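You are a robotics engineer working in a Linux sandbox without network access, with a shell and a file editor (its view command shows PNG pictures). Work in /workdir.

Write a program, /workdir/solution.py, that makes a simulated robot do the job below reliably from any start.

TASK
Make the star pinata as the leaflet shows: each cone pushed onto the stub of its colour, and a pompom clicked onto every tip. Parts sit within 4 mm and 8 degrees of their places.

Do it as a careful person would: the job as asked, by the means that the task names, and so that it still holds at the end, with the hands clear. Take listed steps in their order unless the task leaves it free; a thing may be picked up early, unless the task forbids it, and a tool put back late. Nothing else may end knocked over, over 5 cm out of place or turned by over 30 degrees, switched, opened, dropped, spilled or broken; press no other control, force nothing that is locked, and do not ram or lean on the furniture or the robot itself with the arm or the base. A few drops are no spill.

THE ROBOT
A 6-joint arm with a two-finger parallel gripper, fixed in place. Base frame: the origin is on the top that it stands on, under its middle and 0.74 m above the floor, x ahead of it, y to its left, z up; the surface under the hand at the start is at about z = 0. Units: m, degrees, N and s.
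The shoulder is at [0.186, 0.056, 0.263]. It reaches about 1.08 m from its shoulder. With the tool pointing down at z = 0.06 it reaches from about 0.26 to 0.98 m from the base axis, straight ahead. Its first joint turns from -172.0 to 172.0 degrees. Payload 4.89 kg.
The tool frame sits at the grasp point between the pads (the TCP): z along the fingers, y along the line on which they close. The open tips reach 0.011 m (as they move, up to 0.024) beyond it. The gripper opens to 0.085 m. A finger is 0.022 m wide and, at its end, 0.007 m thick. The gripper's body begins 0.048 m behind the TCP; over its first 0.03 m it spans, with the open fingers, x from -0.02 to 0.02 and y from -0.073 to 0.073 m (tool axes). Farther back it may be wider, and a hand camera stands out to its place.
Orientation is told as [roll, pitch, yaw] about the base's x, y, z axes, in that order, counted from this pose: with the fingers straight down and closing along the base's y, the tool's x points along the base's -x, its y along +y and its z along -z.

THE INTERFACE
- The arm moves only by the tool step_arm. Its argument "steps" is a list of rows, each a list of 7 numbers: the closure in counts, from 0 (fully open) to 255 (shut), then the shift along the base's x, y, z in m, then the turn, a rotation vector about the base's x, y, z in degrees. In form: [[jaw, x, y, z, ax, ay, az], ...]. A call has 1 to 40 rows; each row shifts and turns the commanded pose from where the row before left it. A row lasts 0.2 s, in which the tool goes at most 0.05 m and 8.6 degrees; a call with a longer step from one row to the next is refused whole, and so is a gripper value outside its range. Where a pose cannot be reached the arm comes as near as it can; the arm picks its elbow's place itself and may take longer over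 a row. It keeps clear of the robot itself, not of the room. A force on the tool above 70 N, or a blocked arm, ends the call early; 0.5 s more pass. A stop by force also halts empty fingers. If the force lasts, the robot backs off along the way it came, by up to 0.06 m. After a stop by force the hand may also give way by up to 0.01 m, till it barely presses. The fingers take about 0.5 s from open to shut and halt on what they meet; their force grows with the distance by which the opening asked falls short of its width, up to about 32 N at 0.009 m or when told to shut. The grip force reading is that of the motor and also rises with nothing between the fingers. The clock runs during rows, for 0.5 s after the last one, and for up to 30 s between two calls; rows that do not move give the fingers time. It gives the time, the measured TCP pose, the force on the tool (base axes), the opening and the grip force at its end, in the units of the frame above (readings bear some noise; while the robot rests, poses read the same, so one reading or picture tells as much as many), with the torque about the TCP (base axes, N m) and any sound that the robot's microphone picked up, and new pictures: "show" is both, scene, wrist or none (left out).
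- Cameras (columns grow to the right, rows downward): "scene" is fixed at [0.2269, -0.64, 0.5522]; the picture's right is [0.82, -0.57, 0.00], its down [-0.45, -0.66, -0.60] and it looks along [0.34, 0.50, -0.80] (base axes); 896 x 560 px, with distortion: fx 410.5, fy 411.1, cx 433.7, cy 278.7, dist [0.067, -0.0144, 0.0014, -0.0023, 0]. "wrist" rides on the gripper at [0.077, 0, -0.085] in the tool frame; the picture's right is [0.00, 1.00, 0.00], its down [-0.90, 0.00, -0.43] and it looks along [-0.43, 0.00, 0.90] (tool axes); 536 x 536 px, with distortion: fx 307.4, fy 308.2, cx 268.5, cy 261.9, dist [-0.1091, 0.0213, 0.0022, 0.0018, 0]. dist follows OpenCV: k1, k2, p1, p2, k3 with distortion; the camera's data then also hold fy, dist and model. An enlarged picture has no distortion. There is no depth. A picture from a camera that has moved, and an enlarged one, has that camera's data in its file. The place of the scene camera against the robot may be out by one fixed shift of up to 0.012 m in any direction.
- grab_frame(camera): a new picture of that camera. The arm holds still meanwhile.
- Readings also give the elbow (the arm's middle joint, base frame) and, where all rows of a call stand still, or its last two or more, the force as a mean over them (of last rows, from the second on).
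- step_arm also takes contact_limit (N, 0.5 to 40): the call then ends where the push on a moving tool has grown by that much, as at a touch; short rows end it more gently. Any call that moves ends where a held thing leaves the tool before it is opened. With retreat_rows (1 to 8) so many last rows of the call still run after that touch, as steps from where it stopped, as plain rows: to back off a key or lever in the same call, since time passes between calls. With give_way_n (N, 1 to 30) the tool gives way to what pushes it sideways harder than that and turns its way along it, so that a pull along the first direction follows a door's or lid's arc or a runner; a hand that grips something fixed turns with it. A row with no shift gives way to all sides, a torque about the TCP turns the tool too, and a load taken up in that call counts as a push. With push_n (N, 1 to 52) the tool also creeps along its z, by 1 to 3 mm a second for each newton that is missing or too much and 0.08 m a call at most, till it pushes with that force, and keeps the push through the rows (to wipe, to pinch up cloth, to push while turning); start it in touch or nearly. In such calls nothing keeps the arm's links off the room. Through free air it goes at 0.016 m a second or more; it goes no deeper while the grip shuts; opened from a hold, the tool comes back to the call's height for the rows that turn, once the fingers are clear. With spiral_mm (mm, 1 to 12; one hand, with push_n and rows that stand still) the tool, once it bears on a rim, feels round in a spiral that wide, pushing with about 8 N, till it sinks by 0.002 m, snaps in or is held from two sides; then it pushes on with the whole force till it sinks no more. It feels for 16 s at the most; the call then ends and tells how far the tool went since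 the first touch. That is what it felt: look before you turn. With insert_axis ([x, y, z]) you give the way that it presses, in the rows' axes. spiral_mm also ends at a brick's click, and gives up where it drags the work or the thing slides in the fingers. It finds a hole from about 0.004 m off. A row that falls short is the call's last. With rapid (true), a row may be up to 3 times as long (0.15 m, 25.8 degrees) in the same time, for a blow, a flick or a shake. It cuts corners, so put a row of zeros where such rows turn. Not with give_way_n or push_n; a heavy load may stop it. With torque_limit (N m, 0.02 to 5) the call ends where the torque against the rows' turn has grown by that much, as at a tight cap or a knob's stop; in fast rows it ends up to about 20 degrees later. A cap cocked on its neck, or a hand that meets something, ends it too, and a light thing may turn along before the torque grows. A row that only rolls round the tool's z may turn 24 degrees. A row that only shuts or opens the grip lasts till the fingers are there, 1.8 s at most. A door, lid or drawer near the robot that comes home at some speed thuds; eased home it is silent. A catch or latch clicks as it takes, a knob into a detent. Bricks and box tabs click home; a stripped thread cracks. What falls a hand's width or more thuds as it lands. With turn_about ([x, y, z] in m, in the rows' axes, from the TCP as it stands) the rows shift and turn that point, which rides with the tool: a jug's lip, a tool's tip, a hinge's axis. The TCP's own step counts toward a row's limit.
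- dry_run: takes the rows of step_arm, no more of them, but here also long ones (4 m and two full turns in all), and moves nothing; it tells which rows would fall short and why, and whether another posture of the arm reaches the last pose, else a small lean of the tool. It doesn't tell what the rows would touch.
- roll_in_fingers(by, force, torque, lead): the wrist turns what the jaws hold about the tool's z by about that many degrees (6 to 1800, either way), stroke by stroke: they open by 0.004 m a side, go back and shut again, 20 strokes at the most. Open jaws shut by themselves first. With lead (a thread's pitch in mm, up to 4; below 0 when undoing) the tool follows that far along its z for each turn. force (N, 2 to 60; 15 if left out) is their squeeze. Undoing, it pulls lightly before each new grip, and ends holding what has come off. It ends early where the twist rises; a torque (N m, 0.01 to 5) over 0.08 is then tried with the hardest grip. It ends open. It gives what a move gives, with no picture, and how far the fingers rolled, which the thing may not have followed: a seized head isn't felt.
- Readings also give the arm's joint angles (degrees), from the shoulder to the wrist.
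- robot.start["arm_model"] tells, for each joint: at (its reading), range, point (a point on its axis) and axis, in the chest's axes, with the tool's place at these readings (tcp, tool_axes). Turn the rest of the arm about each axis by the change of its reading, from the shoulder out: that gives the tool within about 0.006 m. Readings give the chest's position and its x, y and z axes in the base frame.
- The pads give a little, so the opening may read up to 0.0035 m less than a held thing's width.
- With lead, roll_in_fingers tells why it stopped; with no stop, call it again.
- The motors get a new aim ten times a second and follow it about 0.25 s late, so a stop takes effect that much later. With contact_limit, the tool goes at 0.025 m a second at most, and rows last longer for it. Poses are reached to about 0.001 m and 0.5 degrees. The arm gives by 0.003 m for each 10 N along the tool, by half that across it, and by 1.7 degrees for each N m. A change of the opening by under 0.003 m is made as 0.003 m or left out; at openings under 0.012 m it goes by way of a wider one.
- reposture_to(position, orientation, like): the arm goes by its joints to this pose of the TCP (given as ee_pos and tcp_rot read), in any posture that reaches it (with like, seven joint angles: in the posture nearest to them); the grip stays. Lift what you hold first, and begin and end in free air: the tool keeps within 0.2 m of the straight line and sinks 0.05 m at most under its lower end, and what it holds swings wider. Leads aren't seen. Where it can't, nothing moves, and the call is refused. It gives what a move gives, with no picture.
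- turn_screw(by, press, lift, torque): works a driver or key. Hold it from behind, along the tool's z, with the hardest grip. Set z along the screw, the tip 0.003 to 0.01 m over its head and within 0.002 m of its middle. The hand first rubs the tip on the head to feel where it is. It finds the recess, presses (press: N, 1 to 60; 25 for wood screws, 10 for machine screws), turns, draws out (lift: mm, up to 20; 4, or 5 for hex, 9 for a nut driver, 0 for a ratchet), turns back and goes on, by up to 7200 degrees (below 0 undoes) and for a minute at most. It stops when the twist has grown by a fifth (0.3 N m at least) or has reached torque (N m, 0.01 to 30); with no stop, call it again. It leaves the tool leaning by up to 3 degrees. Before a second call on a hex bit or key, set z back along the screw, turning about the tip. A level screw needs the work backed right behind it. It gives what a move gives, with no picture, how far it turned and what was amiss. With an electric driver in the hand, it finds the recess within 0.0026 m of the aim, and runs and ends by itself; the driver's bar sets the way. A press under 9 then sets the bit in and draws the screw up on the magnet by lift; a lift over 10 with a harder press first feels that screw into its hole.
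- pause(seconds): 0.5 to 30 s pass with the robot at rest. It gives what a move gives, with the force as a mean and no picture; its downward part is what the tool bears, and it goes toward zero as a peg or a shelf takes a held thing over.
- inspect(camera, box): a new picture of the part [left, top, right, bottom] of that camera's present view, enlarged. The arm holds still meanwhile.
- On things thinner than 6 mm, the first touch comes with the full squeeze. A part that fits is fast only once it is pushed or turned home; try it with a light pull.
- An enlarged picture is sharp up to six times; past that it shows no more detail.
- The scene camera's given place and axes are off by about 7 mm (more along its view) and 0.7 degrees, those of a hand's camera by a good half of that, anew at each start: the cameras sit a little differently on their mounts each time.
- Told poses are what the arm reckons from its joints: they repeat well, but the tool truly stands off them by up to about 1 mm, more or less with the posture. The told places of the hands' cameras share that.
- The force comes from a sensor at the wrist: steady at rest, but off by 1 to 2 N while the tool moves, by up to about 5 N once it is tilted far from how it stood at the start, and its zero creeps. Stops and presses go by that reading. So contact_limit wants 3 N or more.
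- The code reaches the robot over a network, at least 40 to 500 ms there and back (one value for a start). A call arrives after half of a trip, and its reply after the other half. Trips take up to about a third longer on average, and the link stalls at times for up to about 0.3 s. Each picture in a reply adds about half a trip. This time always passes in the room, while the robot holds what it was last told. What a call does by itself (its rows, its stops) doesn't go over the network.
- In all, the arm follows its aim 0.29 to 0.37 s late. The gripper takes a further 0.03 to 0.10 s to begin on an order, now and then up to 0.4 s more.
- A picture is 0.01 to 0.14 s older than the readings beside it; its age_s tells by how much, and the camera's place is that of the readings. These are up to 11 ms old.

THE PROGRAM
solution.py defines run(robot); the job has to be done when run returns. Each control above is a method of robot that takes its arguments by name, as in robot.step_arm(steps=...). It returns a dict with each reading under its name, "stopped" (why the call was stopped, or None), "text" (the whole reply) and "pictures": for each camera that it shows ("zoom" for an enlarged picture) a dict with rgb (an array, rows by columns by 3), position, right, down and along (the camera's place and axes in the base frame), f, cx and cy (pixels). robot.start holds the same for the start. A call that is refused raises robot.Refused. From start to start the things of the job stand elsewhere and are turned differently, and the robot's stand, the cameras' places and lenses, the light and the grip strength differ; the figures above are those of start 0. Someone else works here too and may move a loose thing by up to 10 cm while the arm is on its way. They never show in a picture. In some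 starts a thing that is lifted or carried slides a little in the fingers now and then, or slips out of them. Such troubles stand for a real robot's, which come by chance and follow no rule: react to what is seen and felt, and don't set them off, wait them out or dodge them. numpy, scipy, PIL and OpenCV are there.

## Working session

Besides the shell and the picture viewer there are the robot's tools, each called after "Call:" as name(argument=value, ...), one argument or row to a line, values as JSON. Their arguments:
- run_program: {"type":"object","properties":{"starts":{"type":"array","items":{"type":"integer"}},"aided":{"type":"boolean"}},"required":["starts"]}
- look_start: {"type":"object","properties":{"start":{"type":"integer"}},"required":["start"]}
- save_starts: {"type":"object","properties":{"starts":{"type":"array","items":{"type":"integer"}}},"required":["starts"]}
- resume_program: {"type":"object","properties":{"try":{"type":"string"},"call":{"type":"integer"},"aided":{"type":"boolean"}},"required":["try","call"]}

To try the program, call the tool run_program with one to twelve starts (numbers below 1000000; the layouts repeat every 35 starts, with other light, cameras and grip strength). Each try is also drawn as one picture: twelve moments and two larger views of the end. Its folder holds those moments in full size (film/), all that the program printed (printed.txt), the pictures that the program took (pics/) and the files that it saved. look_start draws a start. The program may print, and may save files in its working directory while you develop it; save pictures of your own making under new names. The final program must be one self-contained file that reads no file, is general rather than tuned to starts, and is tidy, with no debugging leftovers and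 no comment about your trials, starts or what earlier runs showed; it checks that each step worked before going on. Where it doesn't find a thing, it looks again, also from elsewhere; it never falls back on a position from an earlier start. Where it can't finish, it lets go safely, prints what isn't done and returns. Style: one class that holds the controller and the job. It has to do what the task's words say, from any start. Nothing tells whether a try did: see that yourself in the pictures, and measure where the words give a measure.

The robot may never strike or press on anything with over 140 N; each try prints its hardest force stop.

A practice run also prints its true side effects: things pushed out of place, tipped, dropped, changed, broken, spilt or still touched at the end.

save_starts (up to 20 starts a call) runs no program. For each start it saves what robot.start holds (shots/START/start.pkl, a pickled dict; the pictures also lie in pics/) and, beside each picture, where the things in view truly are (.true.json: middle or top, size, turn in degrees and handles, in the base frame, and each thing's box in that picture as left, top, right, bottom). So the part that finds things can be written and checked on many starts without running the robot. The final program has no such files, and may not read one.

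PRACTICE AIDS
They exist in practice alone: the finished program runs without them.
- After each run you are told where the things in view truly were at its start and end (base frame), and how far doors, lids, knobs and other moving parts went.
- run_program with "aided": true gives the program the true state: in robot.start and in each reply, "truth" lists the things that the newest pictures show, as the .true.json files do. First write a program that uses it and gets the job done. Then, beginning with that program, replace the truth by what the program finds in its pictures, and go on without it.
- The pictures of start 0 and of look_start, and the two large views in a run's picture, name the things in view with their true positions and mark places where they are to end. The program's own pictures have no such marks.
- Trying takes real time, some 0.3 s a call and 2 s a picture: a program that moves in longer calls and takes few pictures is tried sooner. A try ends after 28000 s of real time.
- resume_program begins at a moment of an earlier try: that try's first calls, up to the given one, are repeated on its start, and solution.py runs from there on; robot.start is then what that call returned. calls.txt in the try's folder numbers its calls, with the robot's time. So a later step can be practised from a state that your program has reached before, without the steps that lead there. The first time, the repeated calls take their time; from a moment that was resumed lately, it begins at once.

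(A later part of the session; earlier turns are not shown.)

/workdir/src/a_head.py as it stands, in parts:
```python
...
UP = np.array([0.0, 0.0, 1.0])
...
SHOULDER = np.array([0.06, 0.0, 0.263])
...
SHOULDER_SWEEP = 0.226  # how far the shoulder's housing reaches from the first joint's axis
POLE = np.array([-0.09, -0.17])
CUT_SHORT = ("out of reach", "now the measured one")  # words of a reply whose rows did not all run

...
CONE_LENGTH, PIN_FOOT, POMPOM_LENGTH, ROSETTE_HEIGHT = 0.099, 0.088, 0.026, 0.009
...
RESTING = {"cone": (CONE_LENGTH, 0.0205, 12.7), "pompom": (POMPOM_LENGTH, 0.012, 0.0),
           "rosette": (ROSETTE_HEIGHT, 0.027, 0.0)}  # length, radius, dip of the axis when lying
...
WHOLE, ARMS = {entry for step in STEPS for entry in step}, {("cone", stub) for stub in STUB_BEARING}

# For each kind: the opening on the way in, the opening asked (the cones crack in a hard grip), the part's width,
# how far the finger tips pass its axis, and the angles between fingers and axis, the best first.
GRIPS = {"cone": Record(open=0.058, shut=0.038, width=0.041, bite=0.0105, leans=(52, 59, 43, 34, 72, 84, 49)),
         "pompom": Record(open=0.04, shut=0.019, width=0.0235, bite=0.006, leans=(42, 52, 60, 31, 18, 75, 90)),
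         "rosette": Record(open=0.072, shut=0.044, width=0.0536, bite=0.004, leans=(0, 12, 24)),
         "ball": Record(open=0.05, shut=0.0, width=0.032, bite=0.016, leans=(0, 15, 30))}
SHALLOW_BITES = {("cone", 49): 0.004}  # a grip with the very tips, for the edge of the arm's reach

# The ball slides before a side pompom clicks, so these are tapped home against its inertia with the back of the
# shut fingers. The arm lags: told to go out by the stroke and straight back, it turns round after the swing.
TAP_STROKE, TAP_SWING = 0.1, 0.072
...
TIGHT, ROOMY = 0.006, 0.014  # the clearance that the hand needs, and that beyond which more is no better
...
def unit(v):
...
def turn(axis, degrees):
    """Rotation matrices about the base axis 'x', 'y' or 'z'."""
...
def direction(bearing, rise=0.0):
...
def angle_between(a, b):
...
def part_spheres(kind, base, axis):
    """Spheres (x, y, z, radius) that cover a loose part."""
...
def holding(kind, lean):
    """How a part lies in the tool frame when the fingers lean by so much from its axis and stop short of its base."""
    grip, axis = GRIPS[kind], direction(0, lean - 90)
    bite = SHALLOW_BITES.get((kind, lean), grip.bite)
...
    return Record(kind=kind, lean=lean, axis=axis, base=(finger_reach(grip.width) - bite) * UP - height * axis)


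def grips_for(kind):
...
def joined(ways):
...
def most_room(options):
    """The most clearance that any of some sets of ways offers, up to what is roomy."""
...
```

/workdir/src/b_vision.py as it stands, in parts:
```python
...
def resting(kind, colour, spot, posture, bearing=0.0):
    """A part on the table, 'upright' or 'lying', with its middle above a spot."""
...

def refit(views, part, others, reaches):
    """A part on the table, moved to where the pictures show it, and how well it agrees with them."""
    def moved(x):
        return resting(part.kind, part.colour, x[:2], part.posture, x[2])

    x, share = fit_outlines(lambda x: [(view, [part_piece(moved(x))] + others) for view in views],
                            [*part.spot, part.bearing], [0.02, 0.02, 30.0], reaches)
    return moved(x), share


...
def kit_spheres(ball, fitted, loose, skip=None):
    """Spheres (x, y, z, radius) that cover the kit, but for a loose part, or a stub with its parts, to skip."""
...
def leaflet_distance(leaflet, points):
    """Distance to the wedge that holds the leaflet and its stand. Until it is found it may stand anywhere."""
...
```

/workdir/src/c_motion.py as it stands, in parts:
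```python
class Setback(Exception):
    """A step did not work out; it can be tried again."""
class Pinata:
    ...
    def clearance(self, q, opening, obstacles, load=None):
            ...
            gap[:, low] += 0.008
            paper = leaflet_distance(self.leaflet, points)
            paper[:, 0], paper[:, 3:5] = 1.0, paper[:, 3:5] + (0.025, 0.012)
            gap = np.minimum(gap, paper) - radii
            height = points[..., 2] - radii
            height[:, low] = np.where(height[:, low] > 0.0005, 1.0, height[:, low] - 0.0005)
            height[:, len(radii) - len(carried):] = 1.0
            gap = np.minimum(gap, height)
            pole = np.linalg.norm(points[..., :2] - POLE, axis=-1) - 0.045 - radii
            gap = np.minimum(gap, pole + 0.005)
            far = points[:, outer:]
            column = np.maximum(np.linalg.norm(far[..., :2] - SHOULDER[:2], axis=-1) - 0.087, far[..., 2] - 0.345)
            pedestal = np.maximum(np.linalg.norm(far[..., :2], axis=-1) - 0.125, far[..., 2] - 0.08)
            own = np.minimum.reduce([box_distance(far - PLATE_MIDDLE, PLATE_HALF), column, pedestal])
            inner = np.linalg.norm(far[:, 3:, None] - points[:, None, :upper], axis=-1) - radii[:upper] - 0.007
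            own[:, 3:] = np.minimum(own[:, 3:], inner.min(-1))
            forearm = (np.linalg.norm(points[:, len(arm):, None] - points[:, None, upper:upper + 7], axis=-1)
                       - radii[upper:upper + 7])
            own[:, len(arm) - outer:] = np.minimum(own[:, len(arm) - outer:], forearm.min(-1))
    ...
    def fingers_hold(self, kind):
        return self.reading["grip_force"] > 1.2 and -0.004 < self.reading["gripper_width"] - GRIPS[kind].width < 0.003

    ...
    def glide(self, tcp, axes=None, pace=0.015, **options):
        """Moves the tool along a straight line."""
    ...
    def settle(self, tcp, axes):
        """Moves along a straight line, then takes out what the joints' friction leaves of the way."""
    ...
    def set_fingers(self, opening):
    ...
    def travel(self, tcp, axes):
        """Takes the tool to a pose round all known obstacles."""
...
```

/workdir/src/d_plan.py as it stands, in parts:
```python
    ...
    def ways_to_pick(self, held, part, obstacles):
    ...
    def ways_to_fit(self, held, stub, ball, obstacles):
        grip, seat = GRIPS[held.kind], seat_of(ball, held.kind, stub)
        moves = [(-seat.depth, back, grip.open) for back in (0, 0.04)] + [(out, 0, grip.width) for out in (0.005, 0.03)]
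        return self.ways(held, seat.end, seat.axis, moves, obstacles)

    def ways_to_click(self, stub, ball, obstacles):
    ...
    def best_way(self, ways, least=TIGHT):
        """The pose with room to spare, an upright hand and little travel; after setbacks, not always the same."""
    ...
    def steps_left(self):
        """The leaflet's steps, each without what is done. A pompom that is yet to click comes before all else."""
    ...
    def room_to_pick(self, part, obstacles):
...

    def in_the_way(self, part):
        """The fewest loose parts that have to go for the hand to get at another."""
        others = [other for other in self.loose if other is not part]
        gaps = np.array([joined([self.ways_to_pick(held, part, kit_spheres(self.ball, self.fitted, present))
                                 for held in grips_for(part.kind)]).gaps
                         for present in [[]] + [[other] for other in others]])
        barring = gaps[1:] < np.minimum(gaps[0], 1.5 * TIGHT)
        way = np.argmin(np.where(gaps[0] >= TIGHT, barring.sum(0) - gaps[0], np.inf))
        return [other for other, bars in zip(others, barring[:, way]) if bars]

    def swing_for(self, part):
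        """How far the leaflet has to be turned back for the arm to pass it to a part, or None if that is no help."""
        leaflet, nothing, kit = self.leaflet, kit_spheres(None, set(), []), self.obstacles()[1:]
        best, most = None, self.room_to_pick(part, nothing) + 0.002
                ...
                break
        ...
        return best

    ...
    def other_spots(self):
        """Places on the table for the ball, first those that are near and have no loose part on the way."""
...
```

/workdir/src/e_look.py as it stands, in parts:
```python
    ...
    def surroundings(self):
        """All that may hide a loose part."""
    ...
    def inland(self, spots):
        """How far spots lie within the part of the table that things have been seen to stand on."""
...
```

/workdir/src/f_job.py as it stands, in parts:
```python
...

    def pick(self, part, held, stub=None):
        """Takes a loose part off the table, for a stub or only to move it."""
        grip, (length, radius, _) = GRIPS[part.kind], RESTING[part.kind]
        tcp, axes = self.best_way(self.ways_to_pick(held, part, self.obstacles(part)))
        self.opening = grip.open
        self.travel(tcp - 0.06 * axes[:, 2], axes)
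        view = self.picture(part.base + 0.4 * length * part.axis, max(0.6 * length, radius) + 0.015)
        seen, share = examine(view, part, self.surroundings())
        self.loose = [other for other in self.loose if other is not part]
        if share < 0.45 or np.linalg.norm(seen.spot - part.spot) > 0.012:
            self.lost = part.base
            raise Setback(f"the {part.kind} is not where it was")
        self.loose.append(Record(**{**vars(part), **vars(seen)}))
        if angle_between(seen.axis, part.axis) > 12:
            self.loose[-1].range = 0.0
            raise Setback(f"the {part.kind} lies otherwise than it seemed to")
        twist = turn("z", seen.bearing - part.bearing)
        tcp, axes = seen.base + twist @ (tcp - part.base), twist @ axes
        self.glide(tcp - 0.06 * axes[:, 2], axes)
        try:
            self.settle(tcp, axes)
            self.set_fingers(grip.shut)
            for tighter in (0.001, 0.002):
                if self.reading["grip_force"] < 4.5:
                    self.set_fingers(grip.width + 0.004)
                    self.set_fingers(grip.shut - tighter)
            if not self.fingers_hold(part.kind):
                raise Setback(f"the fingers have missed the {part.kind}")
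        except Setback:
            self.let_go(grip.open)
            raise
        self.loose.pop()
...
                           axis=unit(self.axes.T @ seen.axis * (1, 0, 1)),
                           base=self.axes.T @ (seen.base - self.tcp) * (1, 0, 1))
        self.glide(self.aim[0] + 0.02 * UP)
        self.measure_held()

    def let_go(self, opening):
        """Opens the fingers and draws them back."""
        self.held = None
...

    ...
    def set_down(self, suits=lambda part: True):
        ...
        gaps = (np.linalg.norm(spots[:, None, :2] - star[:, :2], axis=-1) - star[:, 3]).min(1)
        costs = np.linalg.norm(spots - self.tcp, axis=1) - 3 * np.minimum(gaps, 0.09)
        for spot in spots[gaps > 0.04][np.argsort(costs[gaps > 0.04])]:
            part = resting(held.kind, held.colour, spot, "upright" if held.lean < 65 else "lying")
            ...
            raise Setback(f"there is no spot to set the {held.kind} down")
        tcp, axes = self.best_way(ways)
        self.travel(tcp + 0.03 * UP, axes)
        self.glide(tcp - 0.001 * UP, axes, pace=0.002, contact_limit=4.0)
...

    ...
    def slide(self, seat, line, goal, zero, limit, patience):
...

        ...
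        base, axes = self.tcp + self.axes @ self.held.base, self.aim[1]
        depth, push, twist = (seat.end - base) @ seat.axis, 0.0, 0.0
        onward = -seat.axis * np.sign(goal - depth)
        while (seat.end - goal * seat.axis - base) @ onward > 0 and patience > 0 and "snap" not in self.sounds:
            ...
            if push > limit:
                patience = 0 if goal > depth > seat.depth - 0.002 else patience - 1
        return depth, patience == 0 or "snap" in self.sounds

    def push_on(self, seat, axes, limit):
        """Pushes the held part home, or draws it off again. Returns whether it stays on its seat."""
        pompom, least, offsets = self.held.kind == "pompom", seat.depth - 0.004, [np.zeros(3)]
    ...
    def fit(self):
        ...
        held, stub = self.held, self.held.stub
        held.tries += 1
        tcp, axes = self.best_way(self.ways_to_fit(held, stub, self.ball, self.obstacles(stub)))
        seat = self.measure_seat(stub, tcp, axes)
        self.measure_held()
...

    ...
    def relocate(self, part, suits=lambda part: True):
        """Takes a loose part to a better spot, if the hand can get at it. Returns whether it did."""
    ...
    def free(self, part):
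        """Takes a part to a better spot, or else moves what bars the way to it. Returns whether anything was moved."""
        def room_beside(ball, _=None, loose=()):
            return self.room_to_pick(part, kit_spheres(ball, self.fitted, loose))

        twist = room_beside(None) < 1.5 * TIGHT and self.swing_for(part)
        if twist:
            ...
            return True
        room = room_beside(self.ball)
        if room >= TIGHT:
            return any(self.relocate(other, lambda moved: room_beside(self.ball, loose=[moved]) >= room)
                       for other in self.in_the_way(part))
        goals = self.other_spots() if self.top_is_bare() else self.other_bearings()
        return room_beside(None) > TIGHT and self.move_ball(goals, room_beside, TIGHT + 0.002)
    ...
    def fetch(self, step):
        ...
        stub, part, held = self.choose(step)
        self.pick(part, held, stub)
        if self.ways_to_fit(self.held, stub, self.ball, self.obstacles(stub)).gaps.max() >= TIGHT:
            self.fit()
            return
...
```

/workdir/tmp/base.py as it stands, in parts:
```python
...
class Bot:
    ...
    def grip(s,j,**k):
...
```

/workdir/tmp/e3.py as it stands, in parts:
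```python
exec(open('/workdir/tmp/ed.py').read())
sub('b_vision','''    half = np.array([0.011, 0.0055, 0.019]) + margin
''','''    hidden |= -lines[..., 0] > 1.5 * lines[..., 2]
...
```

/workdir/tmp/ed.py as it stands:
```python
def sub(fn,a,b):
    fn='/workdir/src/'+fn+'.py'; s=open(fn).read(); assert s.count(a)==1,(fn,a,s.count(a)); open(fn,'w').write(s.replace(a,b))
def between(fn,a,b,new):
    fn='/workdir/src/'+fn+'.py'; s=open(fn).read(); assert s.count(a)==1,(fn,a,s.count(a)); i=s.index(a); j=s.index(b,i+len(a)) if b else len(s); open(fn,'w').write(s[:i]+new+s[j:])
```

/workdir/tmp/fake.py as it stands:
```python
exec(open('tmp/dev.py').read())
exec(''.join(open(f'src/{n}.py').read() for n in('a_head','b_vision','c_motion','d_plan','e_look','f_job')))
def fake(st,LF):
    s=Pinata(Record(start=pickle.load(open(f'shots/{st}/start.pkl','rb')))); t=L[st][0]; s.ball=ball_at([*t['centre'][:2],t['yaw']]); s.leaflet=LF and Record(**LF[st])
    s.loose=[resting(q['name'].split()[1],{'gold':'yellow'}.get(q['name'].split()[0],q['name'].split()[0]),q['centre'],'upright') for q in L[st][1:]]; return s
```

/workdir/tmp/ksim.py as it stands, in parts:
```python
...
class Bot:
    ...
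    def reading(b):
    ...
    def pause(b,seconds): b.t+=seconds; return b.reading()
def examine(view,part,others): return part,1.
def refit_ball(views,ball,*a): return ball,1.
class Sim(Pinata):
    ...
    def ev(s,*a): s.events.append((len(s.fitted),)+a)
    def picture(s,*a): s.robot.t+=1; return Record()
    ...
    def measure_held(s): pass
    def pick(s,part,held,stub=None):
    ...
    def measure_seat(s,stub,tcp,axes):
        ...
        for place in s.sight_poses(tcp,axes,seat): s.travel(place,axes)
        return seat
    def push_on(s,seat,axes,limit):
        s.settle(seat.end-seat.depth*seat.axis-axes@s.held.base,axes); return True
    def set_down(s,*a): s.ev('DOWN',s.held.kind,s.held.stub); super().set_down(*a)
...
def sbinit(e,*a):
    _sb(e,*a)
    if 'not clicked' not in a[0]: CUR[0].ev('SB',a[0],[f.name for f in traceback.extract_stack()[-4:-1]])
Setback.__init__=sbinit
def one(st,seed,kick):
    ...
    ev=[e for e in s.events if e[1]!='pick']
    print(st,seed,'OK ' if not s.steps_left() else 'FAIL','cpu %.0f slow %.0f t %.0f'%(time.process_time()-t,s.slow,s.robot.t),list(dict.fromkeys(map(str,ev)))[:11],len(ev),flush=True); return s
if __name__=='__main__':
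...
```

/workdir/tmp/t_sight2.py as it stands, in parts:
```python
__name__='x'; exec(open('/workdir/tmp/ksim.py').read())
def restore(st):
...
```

```bash
cd /workdir && export OMP_NUM_THREADS=1 OPENBLAS_NUM_THREADS=1; python - <<'E'
exec(open('/workdir/tmp/ed.py').read())
sub('a_head','POLE = np.array([-0.09, -0.17])\n','POLE, POLE_HEAD = np.array([-0.09, -0.17]), 0.96  # the mast on the robot\'s stand, and the height of what it carries\n')
sub('c_motion','''            pole = np.linalg.norm(points[..., :2] - POLE, axis=-1) - 0.045 - radii
            gap = np.minimum(gap, pole + 0.005)
''','''            pole = np.linalg.norm(points[..., :2] - POLE, axis=-1)
            gap = np.minimum(gap, np.minimum(pole - 0.04, np.maximum(pole - 0.3, POLE_HEAD - points[..., 2])) - radii)
''')
sub('c_motion','GRIPS[kind].width < 0.003','GRIPS[kind].width < 0.005')
between('d_plan','    def in_the_way(self, part):','    def swing_for','''    def barred_ways(self, part, other):
        """Which of all the ways to pick a part are open but for another loose part, and their clearances without it."""
        without, beside = (joined([self.ways_to_pick(held, part, kit_spheres(self.ball, self.fitted, loose))
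                                   for held in grips_for(part.kind)]).gaps for loose in ([], [other]))
        return beside < np.minimum(without, ROOMY), without

''')
between('d_plan','    def barred_ways(self, part, other):','    def swing_for','''    def pick_gaps(self, part, loose):
        """The clearance of each way to pick a part, with only some of the loose parts about."""
        obstacles = kit_spheres(self.ball, self.fitted, loose)
        return joined([self.ways_to_pick(held, part, obstacles) for held in grips_for(part.kind)]).gaps

''')
between('f_job','''        room = room_beside(self.ball)
''','''        goals = self.other_spots() if''','''        gaps = np.minimum(self.pick_gaps(part, []), ROOMY)
        if gaps.max() >= TIGHT:
            others = [other for other in self.loose if other is not part]
            bars = np.array([self.pick_gaps(part, [other]) < gaps for other in others]).reshape(-1, len(gaps))
            way = np.argmin(np.where(gaps >= TIGHT, bars.sum(0) - 100 * gaps, np.inf))
            return any(self.relocate(other, lambda moved: self.pick_gaps(part, [moved])[way] > gaps[way])
                       for other, barred in zip(others, bars) if barred[way])
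''')
sub('f_job','''        def room_beside(ball, _=None, loose=()):
            return self.room_to_pick(part, kit_spheres(ball, self.fitted, loose))

''','''        def room_beside(ball, _=None):
            return self.room_to_pick(part, kit_spheres(ball, self.fitted, []))

        if part.kind == "pompom":
            vars(part).update(vars(stood_up(part)))
''')
sub('b_vision','''def refit(views, part, others, reaches):''','''def stood_up(pompom):
    """A pompom is about as long as it is wide. Only to be moved, it can be gripped as if it stood, however it lies."""
    return resting(pompom.kind, pompom.colour, pompom.base + POMPOM_LENGTH / 2 * pompom.axis, "upright")


def refit(views, part, others, reaches):''')
between('f_job','    def pick(self, part, held, stub=None):','    def let_go','''    def pick(self, part, held, stub=None):
        """Takes a loose part off the table, for a stub or only to move it."""
        grip, (length, radius, _) = GRIPS[part.kind], RESTING[part.kind]
        tcp, axes = self.best_way(self.ways_to_pick(held, part, self.obstacles(part)))
        self.opening = grip.open
        self.travel(tcp - 0.06 * axes[:, 2], axes)
        view = self.picture(part.base + 0.4 * length * part.axis, max(0.6 * length, radius) + 0.015)
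        seen, share = examine(view, part, self.surroundings())
        self.loose = [other for other in self.loose if other is not part]
        if share < 0.45 or np.linalg.norm(seen.spot - part.spot) > 0.012:
            self.lost = part.base
            raise Setback(f"the {part.kind} is not where it was")
        if part.kind == "pompom" and seen.posture == "lying" and not stub:
            seen, self.opening = stood_up(seen), grip.open + 0.006
        self.loose.append(Record(**{**vars(part), **vars(seen)}))
        if angle_between(seen.axis, part.axis) > 12:
            self.loose[-1].range = 0.0
            raise Setback(f"the {part.kind} lies otherwise than it seemed to")
        twist = turn("z", seen.bearing - part.bearing)
        tcp, axes = seen.base + twist @ (tcp - part.base), twist @ axes
        self.glide(tcp - 0.06 * axes[:, 2], axes)
        try:
            self.settle(tcp, axes)
            self.set_fingers(grip.shut)
            for tighter in (0.001, 0.002):
                if self.reading["grip_force"] < 4.5:
                    self.set_fingers(grip.width + 0.004)
                    self.set_fingers(grip.shut - tighter)
            if not self.fingers_hold(part.kind):
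                raise Setback(f"the fingers have missed the {part.kind}")
        except Setback:
            self.let_go(grip.open)
            raise
        self.loose.pop()
        self.held = Record(kind=part.kind, colour=part.colour, lean=held.lean, stub=stub, tries=0,
                           axis=unit(self.axes.T @ seen.axis * (1, 0, 1)),
                           base=self.axes.T @ (seen.base - self.tcp) * (1, 0, 1))
        self.glide(self.aim[0] + 0.02 * UP)

''')
sub('f_job','''        self.pick(part, held, stub)
''','''        self.pick(part, held, stub)
        self.measure_held()
''')
sub('f_job','''        costs = np.linalg.norm(spots - self.tcp, axis=1) - 3 * np.minimum(gaps, 0.09)
''','''        strain = np.maximum(np.abs(np.linalg.norm((spots - SHOULDER)[:, :2], axis=1) - 0.57) - 0.2, 0)
        costs = np.linalg.norm(spots - self.tcp, axis=1) + 2 * strain - 3 * np.minimum(gaps, 0.09)
''')
sub('f_job','''        depth, push, twist = (seat.end - base) @ seat.axis, 0.0, 0.0
''','''        depth, push, twist, drag = (seat.end - base) @ seat.axis, 0.0, 0.0, []
''')
sub('f_job','''                patience = 0 if goal > depth > seat.depth - 0.002 else patience - 1
''','''                patience = 0 if goal > depth > seat.depth - 0.002 else patience - 1
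            if self.held.kind == "pompom" and -0.0015 < depth < min(goal, 0.006):
                drag.append(push)  # on its pin a pompom runs free; beside it, it shoves the ball along
                patience = 0 if len(drag) >= 5 and np.mean(drag) > 1.1 else patience
''')
s=open('/workdir/tmp/ksim.py').read()
s=s.replace('''    def push_on(s,seat,axes,limit):
''','''    def drop(s):
        h=s.held; s.held=None; s.robot.grip=None
        for _ in range(200):
            spot=s.tcp[:2]+s.rng.normal(0,.07,2); p=resting(h.kind,h.colour,spot,'lying' if h.kind!='rosette' else 'upright',s.rng.uniform(0,360))
            S=part_spheres(p.kind,p.base,p.axis); O=kit_spheres(s.ball,set(),s.loose)
            if s.inland([spot])[0]>0 and (leaflet_distance(s.leaflet,S[:,:3])-S[:,3]).min()>0 and (np.linalg.norm(S[:,None,:3]-O[:,:3],axis=-1)-O[:,3]-S[:,3:]).min()>-.003: break
        p.score,p.range,p.time=.9,.6,0; p.true=Record(**vars(p)); s.ev('drop',h.kind,round(1e3*np.linalg.norm(spot-s.ball.centre[:2])))
        if h.kind=='pompom': vars(p).update(vars(stood_up(p)))
        s.loose.append(p); raise Setback('not clicked')
    def push_on(s,seat,axes,limit):
''').replace('''        return seat
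''','''        if s.rng.random()<DROP: s.drop()
        return seat
''').replace("def examine(view,part,others): return part,1.","import os; DROP=float(os.environ.get('DROP',0))\ndef examine(view,part,others):\n    t=getattr(part,'true',part); return Record(**{k:getattr(t,k) for k in 'kind colour base axis spot posture bearing'.split()}),1.").replace("if 'not clicked' not in a[0]:","if 'not clicked' not in a[0] and 'otherwise' not in a[0]:")
open('/workdir/tmp/ksim.py','w').write(s)
E
export DROP=0.1; (timeout 570 python tmp/ksim.py 0.04 1 $(seq 4 18) > tmp/k1.txt 2>&1 &  timeout 570 python tmp/ksim.py 0.04 1 $(seq 19 34) > tmp/k2.txt 2>&1 ; wait); cat tmp/k1.txt tmp/k2.txt | tr -d "'\"," | grep "SB\|FAIL\|Error\|Not f" | cut -c1-600; cat tmp/k1.txt tmp/k2.txt | grep -c OK
```

```text
5 1 OK  cpu 83 slow 10 t 904 [(0 DOWN pompom None) (0 drop cone 140) (0 SHIFT 82 0) (0 DOWN cone None) (0 SHIFT 60 0) (0 SHIFT 57 -20) (0 SHIFT 40 20) (12 kick -91 6) (12 drop pompom 114) (13 DOWN pompom None) (13 SB there is no spot to set the pompom down [relocate set_down set_down])] 21
7 1 OK  cpu 32 slow 7 t 748 [(0 SHIFT 122 0) (0 DOWN cone None) (0 SB there is no spot to set the cone down [relocate set_down set_down]) (0 DOWN pompom None) (0 SHIFT 144 -20) (14 DOWN pompom orange)] 10
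Not finished as not clicked. Not done: cone on red cone on orange cone on blue cone on yellow rosette on pink cone on pink pompom on pink pompom on green pompom on purple pompom on red pompom on yellow pompom on blue pompom on orange
8 1 FAIL cpu 72 slow 1 t 455 [(2 drop cone 123) (2 SHIFT 45 -20) (2 SHIFT 0 30) (2 SHIFT 0 20) (2 DOWN pompom None) (2 SHIFT 0 -20)] 25
11 1 OK  cpu 26 slow 5 t 766 [(0 SHIFT 72 10) (0 DOWN pompom None) (3 drop cone 206) (3 DOWN cone None) (5 SB the camera cannot get a view [fit measure_seat sight_poses]) (5 DOWN cone orange) (8 drop pompom 203) (12 kick -11 -54) (12 DOWN pompom None) (13 kick -73 -26) (13 DOWN pompom None)] 21
Not finished as no cone can be reached. Not done: cone on red cone on orange cone on blue cone on yellow rosette on pink cone on pink pompom on pink pompom on green pompom on purple pompom on red pompom on yellow pompom on blue pompom on orange
12 1 FAIL cpu 24 slow 1 t 128 [(0 SHIFT 57 0) (1 kick -35 0) (1 SHIFT 0 -10) (2 drop cone 184) (2 SB no cone can be reached [advance fetch choose])] 15
13 1 OK  cpu 23 slow 3 t 720 [(0 SWING np.float64(3.5)) (0 DOWN pompom None) (0 SHIFT 20 20) (2 drop cone 108) (2 DOWN cone None) (2 SB there is no spot to set the cone down [relocate set_down set_down]) (14 drop pompom 170)] 9
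Not finished as no cone can be reached. Not done: cone on yellow rosette on pink cone on pink pompom on pink pompom on green pompom on purple pompom on red pompom on yellow pompom on blue pompom on orange
20 1 FAIL cpu 24 slow 7 t 203 [(0 SHIFT 63 -10) (4 drop cone 168) (5 SB no cone can be reached [advance fetch choose])] 14
Not finished as no cone can be reached. Not done: cone on pink pompom on pink pompom on green pompom on purple pompom on red pompom on yellow pompom on blue pompom on orange
24 1 FAIL cpu 29 slow 1 t 299 [(0 SHIFT 28 -20) (1 DOWN cone purple) (2 DOWN cone None) (7 drop cone 126) (7 SB no cone can be reached [advance fetch choose])] 15
28 1 OK  cpu 31 slow 3 t 933 [(0 SWING np.float64(7.0)) (0 DOWN pompom None) (0 SHIFT 20 20) (0 drop cone 155) (0 SHIFT 0 30) (0 DOWN cone None) (2 SB the camera cannot get a view [fit measure_seat sight_poses]) (2 DOWN cone purple) (2 kick 97 -20) (2 DOWN cone None) (2 SHIFT 60 0)] 27
29 1 OK  cpu 80 slow 50 t 770 [(0 DOWN cone None) (0 SHIFT 40 -10) (0 DOWN rosette None) (4 drop cone 98) (4 SHIFT 40 0) (4 DOWN cone None) (8 drop pompom 76) (8 DOWN pompom None) (8 SB there is no spot to set the pompom down [relocate set_down set_down]) (13 drop pompom 240)] 12
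19
```

```bash
cd /workdir && export OMP_NUM_THREADS=1 OPENBLAS_NUM_THREADS=1; cat > tmp/t_lying.py <<'E'
__name__='x'; exec(open('/workdir/tmp/ksim.py').read())
_h=holding
def holding(kind,lean):
    h=_h(kind,lean)
    if lean>90: h.base=h.base-2*GRIPS[kind].bite*h.axis[2]*h.axis
    return h
rng=np.random.default_rng(0); res=[]
for st in (5,8,9,18,21,22,26,32):
    s=Sim(st,0); CUR[0]=s; s.loose=[]
    for _ in range(400):
        spot=s.ball.centre[:2]+rng.normal(0,.14,2); p=resting('cone','red',spot,'lying',rng.uniform(0,360))
        S=part_spheres(p.kind,p.base,p.axis); O=kit_spheres(s.ball,set(),[])
        if not(s.inland([spot])[0]>0 and (leaflet_distance(s.leaflet,S[:,:3])-S[:,3]).min()>-.008 and (np.linalg.norm(S[:,None,:3]-O[:,:3],axis=-1)-O[:,3]-S[:,3:]).min()>-.003): continue
        g=lambda ob,ls:max(s.ways_to_pick(holding('cone',l),p,ob).gaps.max() for l in ls)
        A=(52,59,43,34,72,84); B=(100,115,130,145)
        N=kit_spheres(None,set(),[]); St=kit_spheres(s.ball,ARMS,[])
        res.append([g(N,A),g(N,B),g(St,A),g(St,B),np.linalg.norm(spot-s.ball.centre[:2]),(leaflet_distance(s.leaflet,S[:,:3])-S[:,3]).min()])
        if len(res)%40==0: break
R=np.array(res); T=.004
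print(len(R),'none A',(R[:,0]>T).mean(),'AB',(R[:,:2].max(1)>T).mean(),'star A',(R[:,2]>T).mean(),'AB',(R[:,2:4].max(1)>T).mean())
print('bad none',R[R[:,:2].max(1)<=T][:,[0,1,5]].round(3)); print('bad star dist',np.sort(R[R[:,2:4].max(1)<=T][:,4]).round(2))
E
python tmp/t_lying.py
```

```text
320 none A 0.865625 AB 0.925 star A 0.3375 AB 0.609375
bad none [[-0.001 -0.     0.225]
 [ 0.001 -0.     0.007]
 [-0.009 -0.008 -0.005]
 [-0.001 -0.     0.012]
 [-0.005 -0.004  0.232]
 [-0.002 -0.003  0.253]
 [-0.005 -0.006  0.22 ]
 [-0.005 -0.007  0.022]
 [-0.    -0.     0.009]
 [-0.005 -0.004  0.13 ]
 [-0.005 -0.006  0.34 ]
 [-0.005 -0.003  0.335]
 [-0.003 -0.004  0.238]
 [-0.003 -0.004  0.176]
 [-0.006 -0.005 -0.007]
 [-0.001 -0.002  0.285]
 [-0.005 -0.006  0.144]
 [-0.001 -0.002  0.153]
 [-0.005 -0.007  0.275]
 [-0.001 -0.003  0.149]
 [-0.001 -0.     0.01 ]
 [-0.005 -0.007  0.063]
 [-0.001 -0.008  0.081]
 [-0.001 -0.     0.147]]
bad star dist [0.07 0.07 0.08 0.08 0.08 0.08 0.08 0.08 0.08 0.09 0.09 0.09 0.09 0.09 0.09 0.09 0.09 0.09 0.1  0.1  0.1  0.1  0.1  0.1  0.1  0.1  0.1  0.1  0.1  0.1  0.1  0.11 0.11
 0.11 0.11 0.11 0.11 0.11 0.11 0.12 0.12 0.12 0.12 0.12 0.12 0.12 0.12 0.12 0.12 0.12 0.12 0.12 0.12 0.12 0.12 0.12 0.12 0.12 0.12 0.12 0.12 0.12 0.13 0.13 0.13 0.13
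 0.13 0.13 0.13 0.13 0.13 0.13 0.13 0.13 0.14 0.14 0.14 0.14 0.14 0.14 0.14 0.14 0.14 0.15 0.15 0.15 0.15 0.15 0.15 0.16 0.16 0.16 0.16 0.16 0.16 0.16 0.16 0.16 0.17
 0.17 0.17 0.17 0.17 0.19 0.19 0.19 0.19 0.19 0.19 0.19 0.19 0.2  0.2  0.2  0.21 0.23 0.23 0.24 0.26 0.26 0.29 0.29 0.29 0.33 0.36]
```

```bash
cd /workdir && export OMP_NUM_THREADS=1 OPENBLAS_NUM_THREADS=1; python - <<'E'
exec(open('/workdir/tmp/ed.py').read())
between('a_head','# For each kind: the opening','SHALLOW_BITES','''# For each kind: the opening on the way in, the opening asked (the cones crack in a hard grip), the part's width,
# how far the finger tips pass its axis, and the angles between fingers and axis, the best first. At a negative
# angle the camera is on the other side.
GRIPS = {"cone": Record(open=0.058, shut=0.038, width=0.041, bite=0.0105,
                        leans=(52, 59, 43, 34, 49, 72, 86, 102, 118, 134, -86, -102)),
         "pompom": Record(open=0.04, shut=0.019, width=0.0235, bite=0.006, leans=(42, 52, 60, 31, 18, 75, 90)),
         "rosette": Record(open=0.072, shut=0.044, width=0.0536, bite=0.004, leans=(0, 12, 24)),
         "ball": Record(open=0.05, shut=0.0, width=0.032, bite=0.016, leans=(0, 15, 30))}
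STEEPEST_LEAN = 65  # a grip beyond this only serves to move a part that lies on its side
''')
sub('a_head','''    grip, axis = GRIPS[kind], direction(0, lean - 90)
''','''    grip, axis = GRIPS[kind], direction(0, lean - 90)
''')
sub('a_head','height = 0.002 - bite * axis[2] + 0.011 * axis[0]','height = 0.002 + bite * abs(axis[2]) + 0.011 * abs(axis[0])')
sub('d_plan','''        return self.ways(held, seat.end, seat.axis, moves, obstacles)
''','''        ways = self.ways(held, seat.end, seat.axis, moves, obstacles)
        ways.gaps[:] = ways.gaps if abs(held.lean) < STEEPEST_LEAN else -1.0
        return ways
''')
between('f_job','''        for spot in spots[gaps > 0.04]''','''        tcp, axes = self.best_way(ways)
''','''        poses = [("upright", 0)] if abs(held.lean) < STEEPEST_LEAN else [("lying", b) for b in range(0, 360, 60)]
        for part in (resting(held.kind, held.colour, spot, *pose)
                     for spot in spots[gaps > 0.04][np.argsort(costs[gaps > 0.04])] for pose in poses):
            ways = self.ways_to_pick(held, part, obstacles)
            if (ways.gaps.max() > 0.008 and suits(part) and most_room(
                    self.ways_to_pick(grip, part, star) for grip in grips_for(held.kind)[:3]) >= ROOMY):
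                break
        else:
            raise Setback(f"there is no spot to set the {held.kind} down")
''')
sub('f_job','''        self.measure_held()
        if self.ways_to_fit(self.held, stub, self.ball, self.obstacles(stub)).gaps.max() >= TIGHT:
''','''        if self.ways_to_fit(self.held, stub, self.ball, self.obstacles(stub)).gaps.max() >= TIGHT:
''')
sub('f_job','''        held.tries += 1
''','''        held.tries += 1
        self.measure_held()
''')
s=open('/workdir/tmp/ksim.py').read()
s=s.replace("list(dict.fromkeys(map(str,ev)))[:11]","list(dict.fromkeys(map(str,ev)))[:11] if not s.steps_left() else s.events[-30:]")
open('/workdir/tmp/ksim.py','w').write(s)
E
python - <<'E'
exec(open('/workdir/tmp/fake.py').read())
for l in (52,-86,102): print(holding('cone',l))
E
export DROP=0.1; (timeout 570 python tmp/ksim.py 0.04 1 8 12 20 5 6 9 14 15 16 18 > tmp/k1.txt 2>&1 &  timeout 570 python tmp/ksim.py 0.04 1 24 28 26 27 30 31 32 33 34 > tmp/k2.txt 2>&1 ; wait); cat tmp/k1.txt tmp/k2.txt | tr -d "'\"," | grep "SB\|FAIL\|Error\|Not f" | cut -c1-700; cat tmp/k1.txt tmp/k2.txt | grep -c OK
```

```text
namespace(kind='cone', lean=52, axis=array([ 0.788 ,  0.    , -0.6157]), base=array([-0.0135,  0.    ,  0.0222]))
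namespace(kind='cone', lean=-86, axis=array([-0.9976, -0.    , -0.0698]), base=array([0.0137, 0.    , 0.0126]))
namespace(kind='cone', lean=102, axis=array([0.9781, 0.    , 0.2079]), base=array([-0.0146,  0.    ,  0.0085]))
Not finished as there is no spot to set the cone down. Not done: cone on red cone on orange cone on blue cone on yellow rosette on pink cone on pink pompom on pink pompom on green pompom on purple pompom on red pompom on yellow pompom on blue pompom on orange
8 1 FAIL cpu 121 slow 1 t 176 [(0 pick cone 52) (1 pick cone 52) (2 pick cone 34) (2 drop cone 123) (2 SHIFT 28 -10) (2 SHIFT 0 10) (2 pick cone 102) (2 DOWN cone red) (2 SB there is no spot to set the cone down [fetch set_down set_down]) (2 SB there is no room for the hand [advance fit best_way]) (2 SB there is no room for the hand [advance fit best_way]) (2 SB there is no room for the hand [advance fit best_way]) (2 DOWN cone red) (2 SB there is no spot to set the cone down [advance set_down set_down]) (2 DOWN cone red) (2 SB there is no spot to set the cone down [advance set_down set_down]) (2 DOWN cone red) (2 SB there is no spot to set the cone down [advance set_down set_down]) (2 DOWN 
Not finished as there is no spot to set the cone down. Not done: cone on red cone on orange cone on blue cone on yellow rosette on pink cone on pink pompom on pink pompom on green pompom on purple pompom on red pompom on yellow pompom on blue pompom on orange
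12 1 FAIL cpu 59 slow 1 t 162 [(0 SHIFT 57 0) (0 pick cone 52) (1 kick -35 0) (1 SHIFT 0 -10) (1 pick cone 52) (2 pick cone 43) (2 drop cone 184) (2 pick cone -102) (2 DOWN cone red) (2 SB there is no spot to set the cone down [fetch set_down set_down]) (2 SB there is no room for the hand [advance fit best_way]) (2 SB there is no room for the hand [advance fit best_way]) (2 SB there is no room for the hand [advance fit best_way]) (2 DOWN cone red) (2 SB there is no spot to set the cone down [advance set_down set_down]) (2 DOWN cone red) (2 SB there is no spot to set the cone down [advance set_down set_down]) (2 DOWN cone red) (2 SB there is no spot to set the cone down [advance set_down set_
Not finished as there is no spot to set the cone down. Not done: cone on blue cone on yellow rosette on pink cone on pink pompom on pink pompom on green pompom on purple pompom on red pompom on yellow pompom on blue pompom on orange
20 1 FAIL cpu 57 slow 7 t 227 [(1 pick cone 52) (2 pick cone 52) (3 pick cone 52) (4 pick cone 52) (4 drop cone 168) (4 pick cone 102) (4 DOWN cone None) (4 SB there is no spot to set the cone down [relocate set_down set_down]) (4 DOWN cone None) (4 SB there is no spot to set the cone down [advance set_down set_down]) (4 DOWN cone None) (4 SB there is no spot to set the cone down [advance set_down set_down]) (4 DOWN cone None) (4 SB there is no spot to set the cone down [advance set_down set_down]) (4 DOWN cone None) (4 SB there is no spot to set the cone down [advance set_down set_down]) (4 DOWN cone None) (4 SB there is no spot to set the cone down [advance set_down set_down]) (4 DOWN cone
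Not finished as there is no spot to set the cone down. Not done: cone on purple cone on orange cone on blue cone on yellow rosette on pink cone on pink pompom on pink pompom on green pompom on purple pompom on red pompom on yellow pompom on blue pompom on orange
5 1 FAIL cpu 29 slow 0 t 160 [(0 pick pompom 42) (0 DOWN pompom None) (0 pick cone 52) (0 drop cone 140) (0 pick cone 52) (1 pick cone 52) (2 pick cone 134) (2 DOWN cone purple) (2 SB there is no spot to set the cone down [fetch set_down set_down]) (2 SB there is no room for the hand [advance fit best_way]) (2 SB there is no room for the hand [advance fit best_way]) (2 SB there is no room for the hand [advance fit best_way]) (2 DOWN cone purple) (2 SB there is no spot to set the cone down [advance set_down set_down]) (2 DOWN cone purple) (2 SB there is no spot to set the cone down [advance set_down set_down]) (2 DOWN cone purple) (2 SB there is no spot to set the cone down [advance set_down 
Not finished as there is no spot to set the cone down. Not done: cone on orange cone on blue cone on yellow rosette on pink cone on pink pompom on pink pompom on green pompom on purple pompom on red pompom on yellow pompom on blue pompom on orange
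6 1 FAIL cpu 56 slow 18 t 243 [(0 pick cone 52) (1 pick cone 52) (2 pick cone 52) (3 pick cone 52) (3 drop cone 178) (3 pick cone 52) (3 drop cone 153) (3 pick cone -102) (3 DOWN cone None) (3 SB there is no spot to set the cone down [relocate set_down set_down]) (3 DOWN cone None) (3 SB there is no spot to set the cone down [advance set_down set_down]) (3 DOWN cone None) (3 SB there is no spot to set the cone down [advance set_down set_down]) (3 DOWN cone None) (3 SB there is no spot to set the cone down [advance set_down set_down]) (3 DOWN cone None) (3 SB there is no spot to set the cone down [advance set_down set_down]) (3 DOWN cone None) (3 SB there is no spot to set the cone down [adva
Not finished as there is no spot to set the cone down. Not done: cone on orange rosette on pink cone on pink pompom on pink pompom on green pompom on purple pompom on red pompom on yellow pompom on blue pompom on orange
14 1 FAIL cpu 55 slow 1 t 268 [(1 pick cone 52) (2 pick cone 43) (3 pick cone 52) (4 pick cone 43) (4 drop cone 173) (4 pick cone 34) (5 pick cone 86) (5 DOWN cone orange) (5 SB there is no spot to set the cone down [fetch set_down set_down]) (5 SB there is no room for the hand [advance fit best_way]) (5 SB there is no room for the hand [advance fit best_way]) (5 SB there is no room for the hand [advance fit best_way]) (5 DOWN cone orange) (5 SB there is no spot to set the cone down [advance set_down set_down]) (5 DOWN cone orange) (5 SB there is no spot to set the cone down [advance set_down set_down]) (5 DOWN cone orange) (5 SB there is no spot to set the cone down [advance set_down set_do
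Not finished as there is no spot to set the cone down. Not done: cone on green cone on red cone on orange cone on blue cone on yellow rosette on pink cone on pink pompom on pink pompom on green pompom on purple pompom on red pompom on yellow pompom on blue pompom on orange
15 1 FAIL cpu 83 slow 21 t 146 [(0 SHIFT 60 0) (0 pick cone 52) (1 pick cone 52) (1 drop cone 99) (1 SHIFT 20 30) (1 pick cone 134) (1 DOWN cone None) (1 SB there is no spot to set the cone down [relocate set_down set_down]) (1 DOWN cone None) (1 SB there is no spot to set the cone down [advance set_down set_down]) (1 DOWN cone None) (1 SB there is no spot to set the cone down [advance set_down set_down]) (1 DOWN cone None) (1 SB there is no spot to set the cone down [advance set_down set_down]) (1 DOWN cone None) (1 SB there is no spot to set the cone down [advance set_down set_down]) (1 DOWN cone None) (1 SB there is no spot to set the cone down [advance set_down set_down]) (1 DOWN cone No
Not finished as there is no spot to set the cone down. Not done: cone on pink pompom on pink pompom on green pompom on purple pompom on red pompom on yellow pompom on blue pompom on orange
16 1 FAIL cpu 53 slow 1 t 310 [(0 SHIFT 0 20) (0 pick cone 52) (1 pick cone 52) (2 pick cone 43) (3 pick cone 52) (4 pick cone 52) (5 pick cone 52) (6 pick rosette 12) (6 drop rosette 191) (6 pick rosette 12) (7 pick cone 52) (7 drop cone 77) (7 SB no cone can be reached [advance fetch choose]) (7 SB no cone can be reached [advance fetch choose]) (7 SB no cone can be reached [advance fetch choose]) (7 SB no cone can be reached [advance fetch choose]) (7 SB no cone can be reached [advance fetch choose]) (7 SB no cone can be reached [advance fetch choose]) (7 SB no cone can be reached [advance fetch choose]) (7 SB no cone can be reached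 [advance fetch choose]) (7 SB no cone can be reached [adv
Not finished as no cone can be reached. Not done: cone on pink pompom on pink pompom on green pompom on purple pompom on red pompom on yellow pompom on blue pompom on orange
24 1 FAIL cpu 41 slow 1 t 305 [(0 SHIFT 28 -20) (0 pick cone 52) (1 pick cone 34) (1 DOWN cone purple) (1 pick cone 43) (2 pick cone 49) (2 DOWN cone None) (2 pick cone 52) (3 pick cone 52) (4 pick cone 52) (5 pick cone 52) (6 pick rosette 24) (7 pick cone 52) (7 drop cone 126) (7 SB no cone can be reached [advance fetch choose]) (7 SB no cone can be reached [advance fetch choose]) (7 SB no cone can be reached [advance fetch choose]) (7 SB no cone can be reached [advance fetch choose]) (7 SB no cone can be reached [advance fetch choose]) (7 SB no cone can be reached [advance fetch choose]) (7 SB no cone can be reached [advance fetch choose]) (7 SB no cone can be reached [advance fetch choose
Not finished as there is no spot to set the cone down. Not done: cone on purple cone on green cone on red cone on orange cone on blue cone on yellow rosette on pink cone on pink pompom on pink pompom on green pompom on purple pompom on red pompom on yellow pompom on blue pompom on orange
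28 1 FAIL cpu 73 slow 3 t 145 [(0 pick pompom 42) (0 DOWN pompom None) (0 SHIFT 20 20) (0 pick cone 52) (0 drop cone 155) (0 pick cone 102) (0 DOWN cone None) (0 SB there is no spot to set the cone down [relocate set_down set_down]) (0 DOWN cone None) (0 SB there is no spot to set the cone down [advance set_down set_down]) (0 DOWN cone None) (0 SB there is no spot to set the cone down [advance set_down set_down]) (0 DOWN cone None) (0 SB there is no spot to set the cone down [advance set_down set_down]) (0 DOWN cone None) (0 SB there is no spot to set the cone down [advance set_down set_down]) (0 DOWN cone None) (0 SB there is no spot to set the cone down [advance set_down set_down]) (0 DOWN
Not finished as there is no spot to set the cone down. Not done: cone on purple cone on green cone on red cone on orange cone on blue cone on yellow rosette on pink cone on pink pompom on pink pompom on green pompom on purple pompom on red pompom on yellow pompom on blue pompom on orange
30 1 FAIL cpu 103 slow 7 t 183 [(0 SB there is no spot to set the cone down [relocate set_down set_down]) (0 DOWN cone None) (0 pick pompom 52) (0 DOWN pompom None) (0 SHIFT 40 10) (0 pick cone 52) (0 drop cone 118) (0 pick cone -102) (0 DOWN cone None) (0 SB there is no spot to set the cone down [relocate set_down set_down]) (0 DOWN cone None) (0 SB there is no spot to set the cone down [advance set_down set_down]) (0 DOWN cone None) (0 SB there is no spot to set the cone down [advance set_down set_down]) (0 DOWN cone None) (0 SB there is no spot to set the cone down [advance set_down set_down]) (0 DOWN cone None) (0 SB there is no spot to set the cone down [advance set_down set_down]) (0 D
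Not finished as there is no spot to set the cone down. Not done: cone on green cone on red cone on orange cone on blue cone on yellow rosette on pink cone on pink pompom on pink pompom on green pompom on purple pompom on red pompom on yellow pompom on blue pompom on orange
31 1 FAIL cpu 76 slow 26 t 137 [(0 SHIFT 82 -20) (0 pick cone 52) (1 pick cone 52) (1 drop cone 124) (1 pick cone 134) (1 DOWN cone None) (1 SB there is no spot to set the cone down [relocate set_down set_down]) (1 DOWN cone None) (1 SB there is no spot to set the cone down [advance set_down set_down]) (1 DOWN cone None) (1 SB there is no spot to set the cone down [advance set_down set_down]) (1 DOWN cone None) (1 SB there is no spot to set the cone down [advance set_down set_down]) (1 DOWN cone None) (1 SB there is no spot to set the cone down [advance set_down set_down]) (1 DOWN cone None) (1 SB there is no spot to set the cone down [advance set_down set_down]) (1 DOWN cone None) (1 SB the
Not finished as no cone can be reached. Not done: cone on pink pompom on pink pompom on green pompom on purple pompom on red pompom on yellow pompom on blue pompom on orange
34 1 FAIL cpu 37 slow 1 t 301 [(0 pick pompom 31) (0 DOWN pompom None) (0 SHIFT 20 0) (0 pick cone 52) (1 pick cone 52) (2 pick cone 52) (3 pick cone 52) (4 pick cone 52) (5 kick 4 -52) (5 SHIFT 45 10) (5 pick cone 52) (6 pick rosette 24) (7 pick cone 52) (7 drop cone 99) (7 SB no cone can be reached [advance fetch choose]) (7 SB no cone can be reached [advance fetch choose]) (7 SB no cone can be reached [advance fetch choose]) (7 SB no cone can be reached [advance fetch choose]) (7 SB no cone can be reached [advance fetch choose]) (7 SB no cone can be reached [advance fetch choose]) (7 SB no cone can be reached [advance fetch choose]) (7 SB no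 cone can be reached [advance fetch choose]) (7 
5
```

```bash
cd /workdir && export OMP_NUM_THREADS=1 OPENBLAS_NUM_THREADS=1; python - <<'E'
__name__='x'; exec(open('/workdir/tmp/ksim.py').read())
s=Sim(8,0); N=kit_spheres(None,set(),[])
for kind in ('cone','pompom'):
  for b in (0,180):
    p=resting(kind,'red',(.5,-.4),'lying',b); print(kind,b,[(h.lean,round(1e3*s.ways_to_pick(h,p,N).gaps.max())) for h in grips_for(kind)])
E
grep -n "top_is_bare" src/*.py | cut -c1-170
```

```text
cone 0 [(52, -8), (59, 9), (43, -30), (34, -45), (49, -11), (72, 40), (86, 55), (102, 57), (118, 54), (134, 48), (-86, 55), (-102, 57)]
cone 180 [(52, -8), (59, 9), (43, -30), (34, -51), (49, -11), (72, 40), (86, 55), (102, 57), (118, 54), (134, 48), (-86, 55), (-102, 57)]
pompom 0 [(42, -2), (52, 23), (60, 42), (31, -24), (18, -39), (75, 62), (90, 67)]
pompom 180 [(42, -2), (52, 23), (60, 42), (31, -24), (18, -57), (75, 62), (90, 67)]
src/d_plan.py:41:        if self.top_is_bare():
src/d_plan.py:76:    def top_is_bare(self):
src/f_job.py:250:        ball, gripped = self.ball, self.top_is_bare()
src/f_job.py:284:        room = self.room_ahead(self.ball) if self.top_is_bare() else ROOMY
src/f_job.py:319:        goals = self.other_spots() if self.top_is_bare() else self.other_bearings()
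src/z_debug.py:90:wrap('shift_ball',before=lambda s,g,w:(s.top_is_bare(),mm(s.ball.centre[:2]),round(s.ball.bearing%360),'to',mm(g.centre[:2]),round(g.bearing%360),mm(w.g
```

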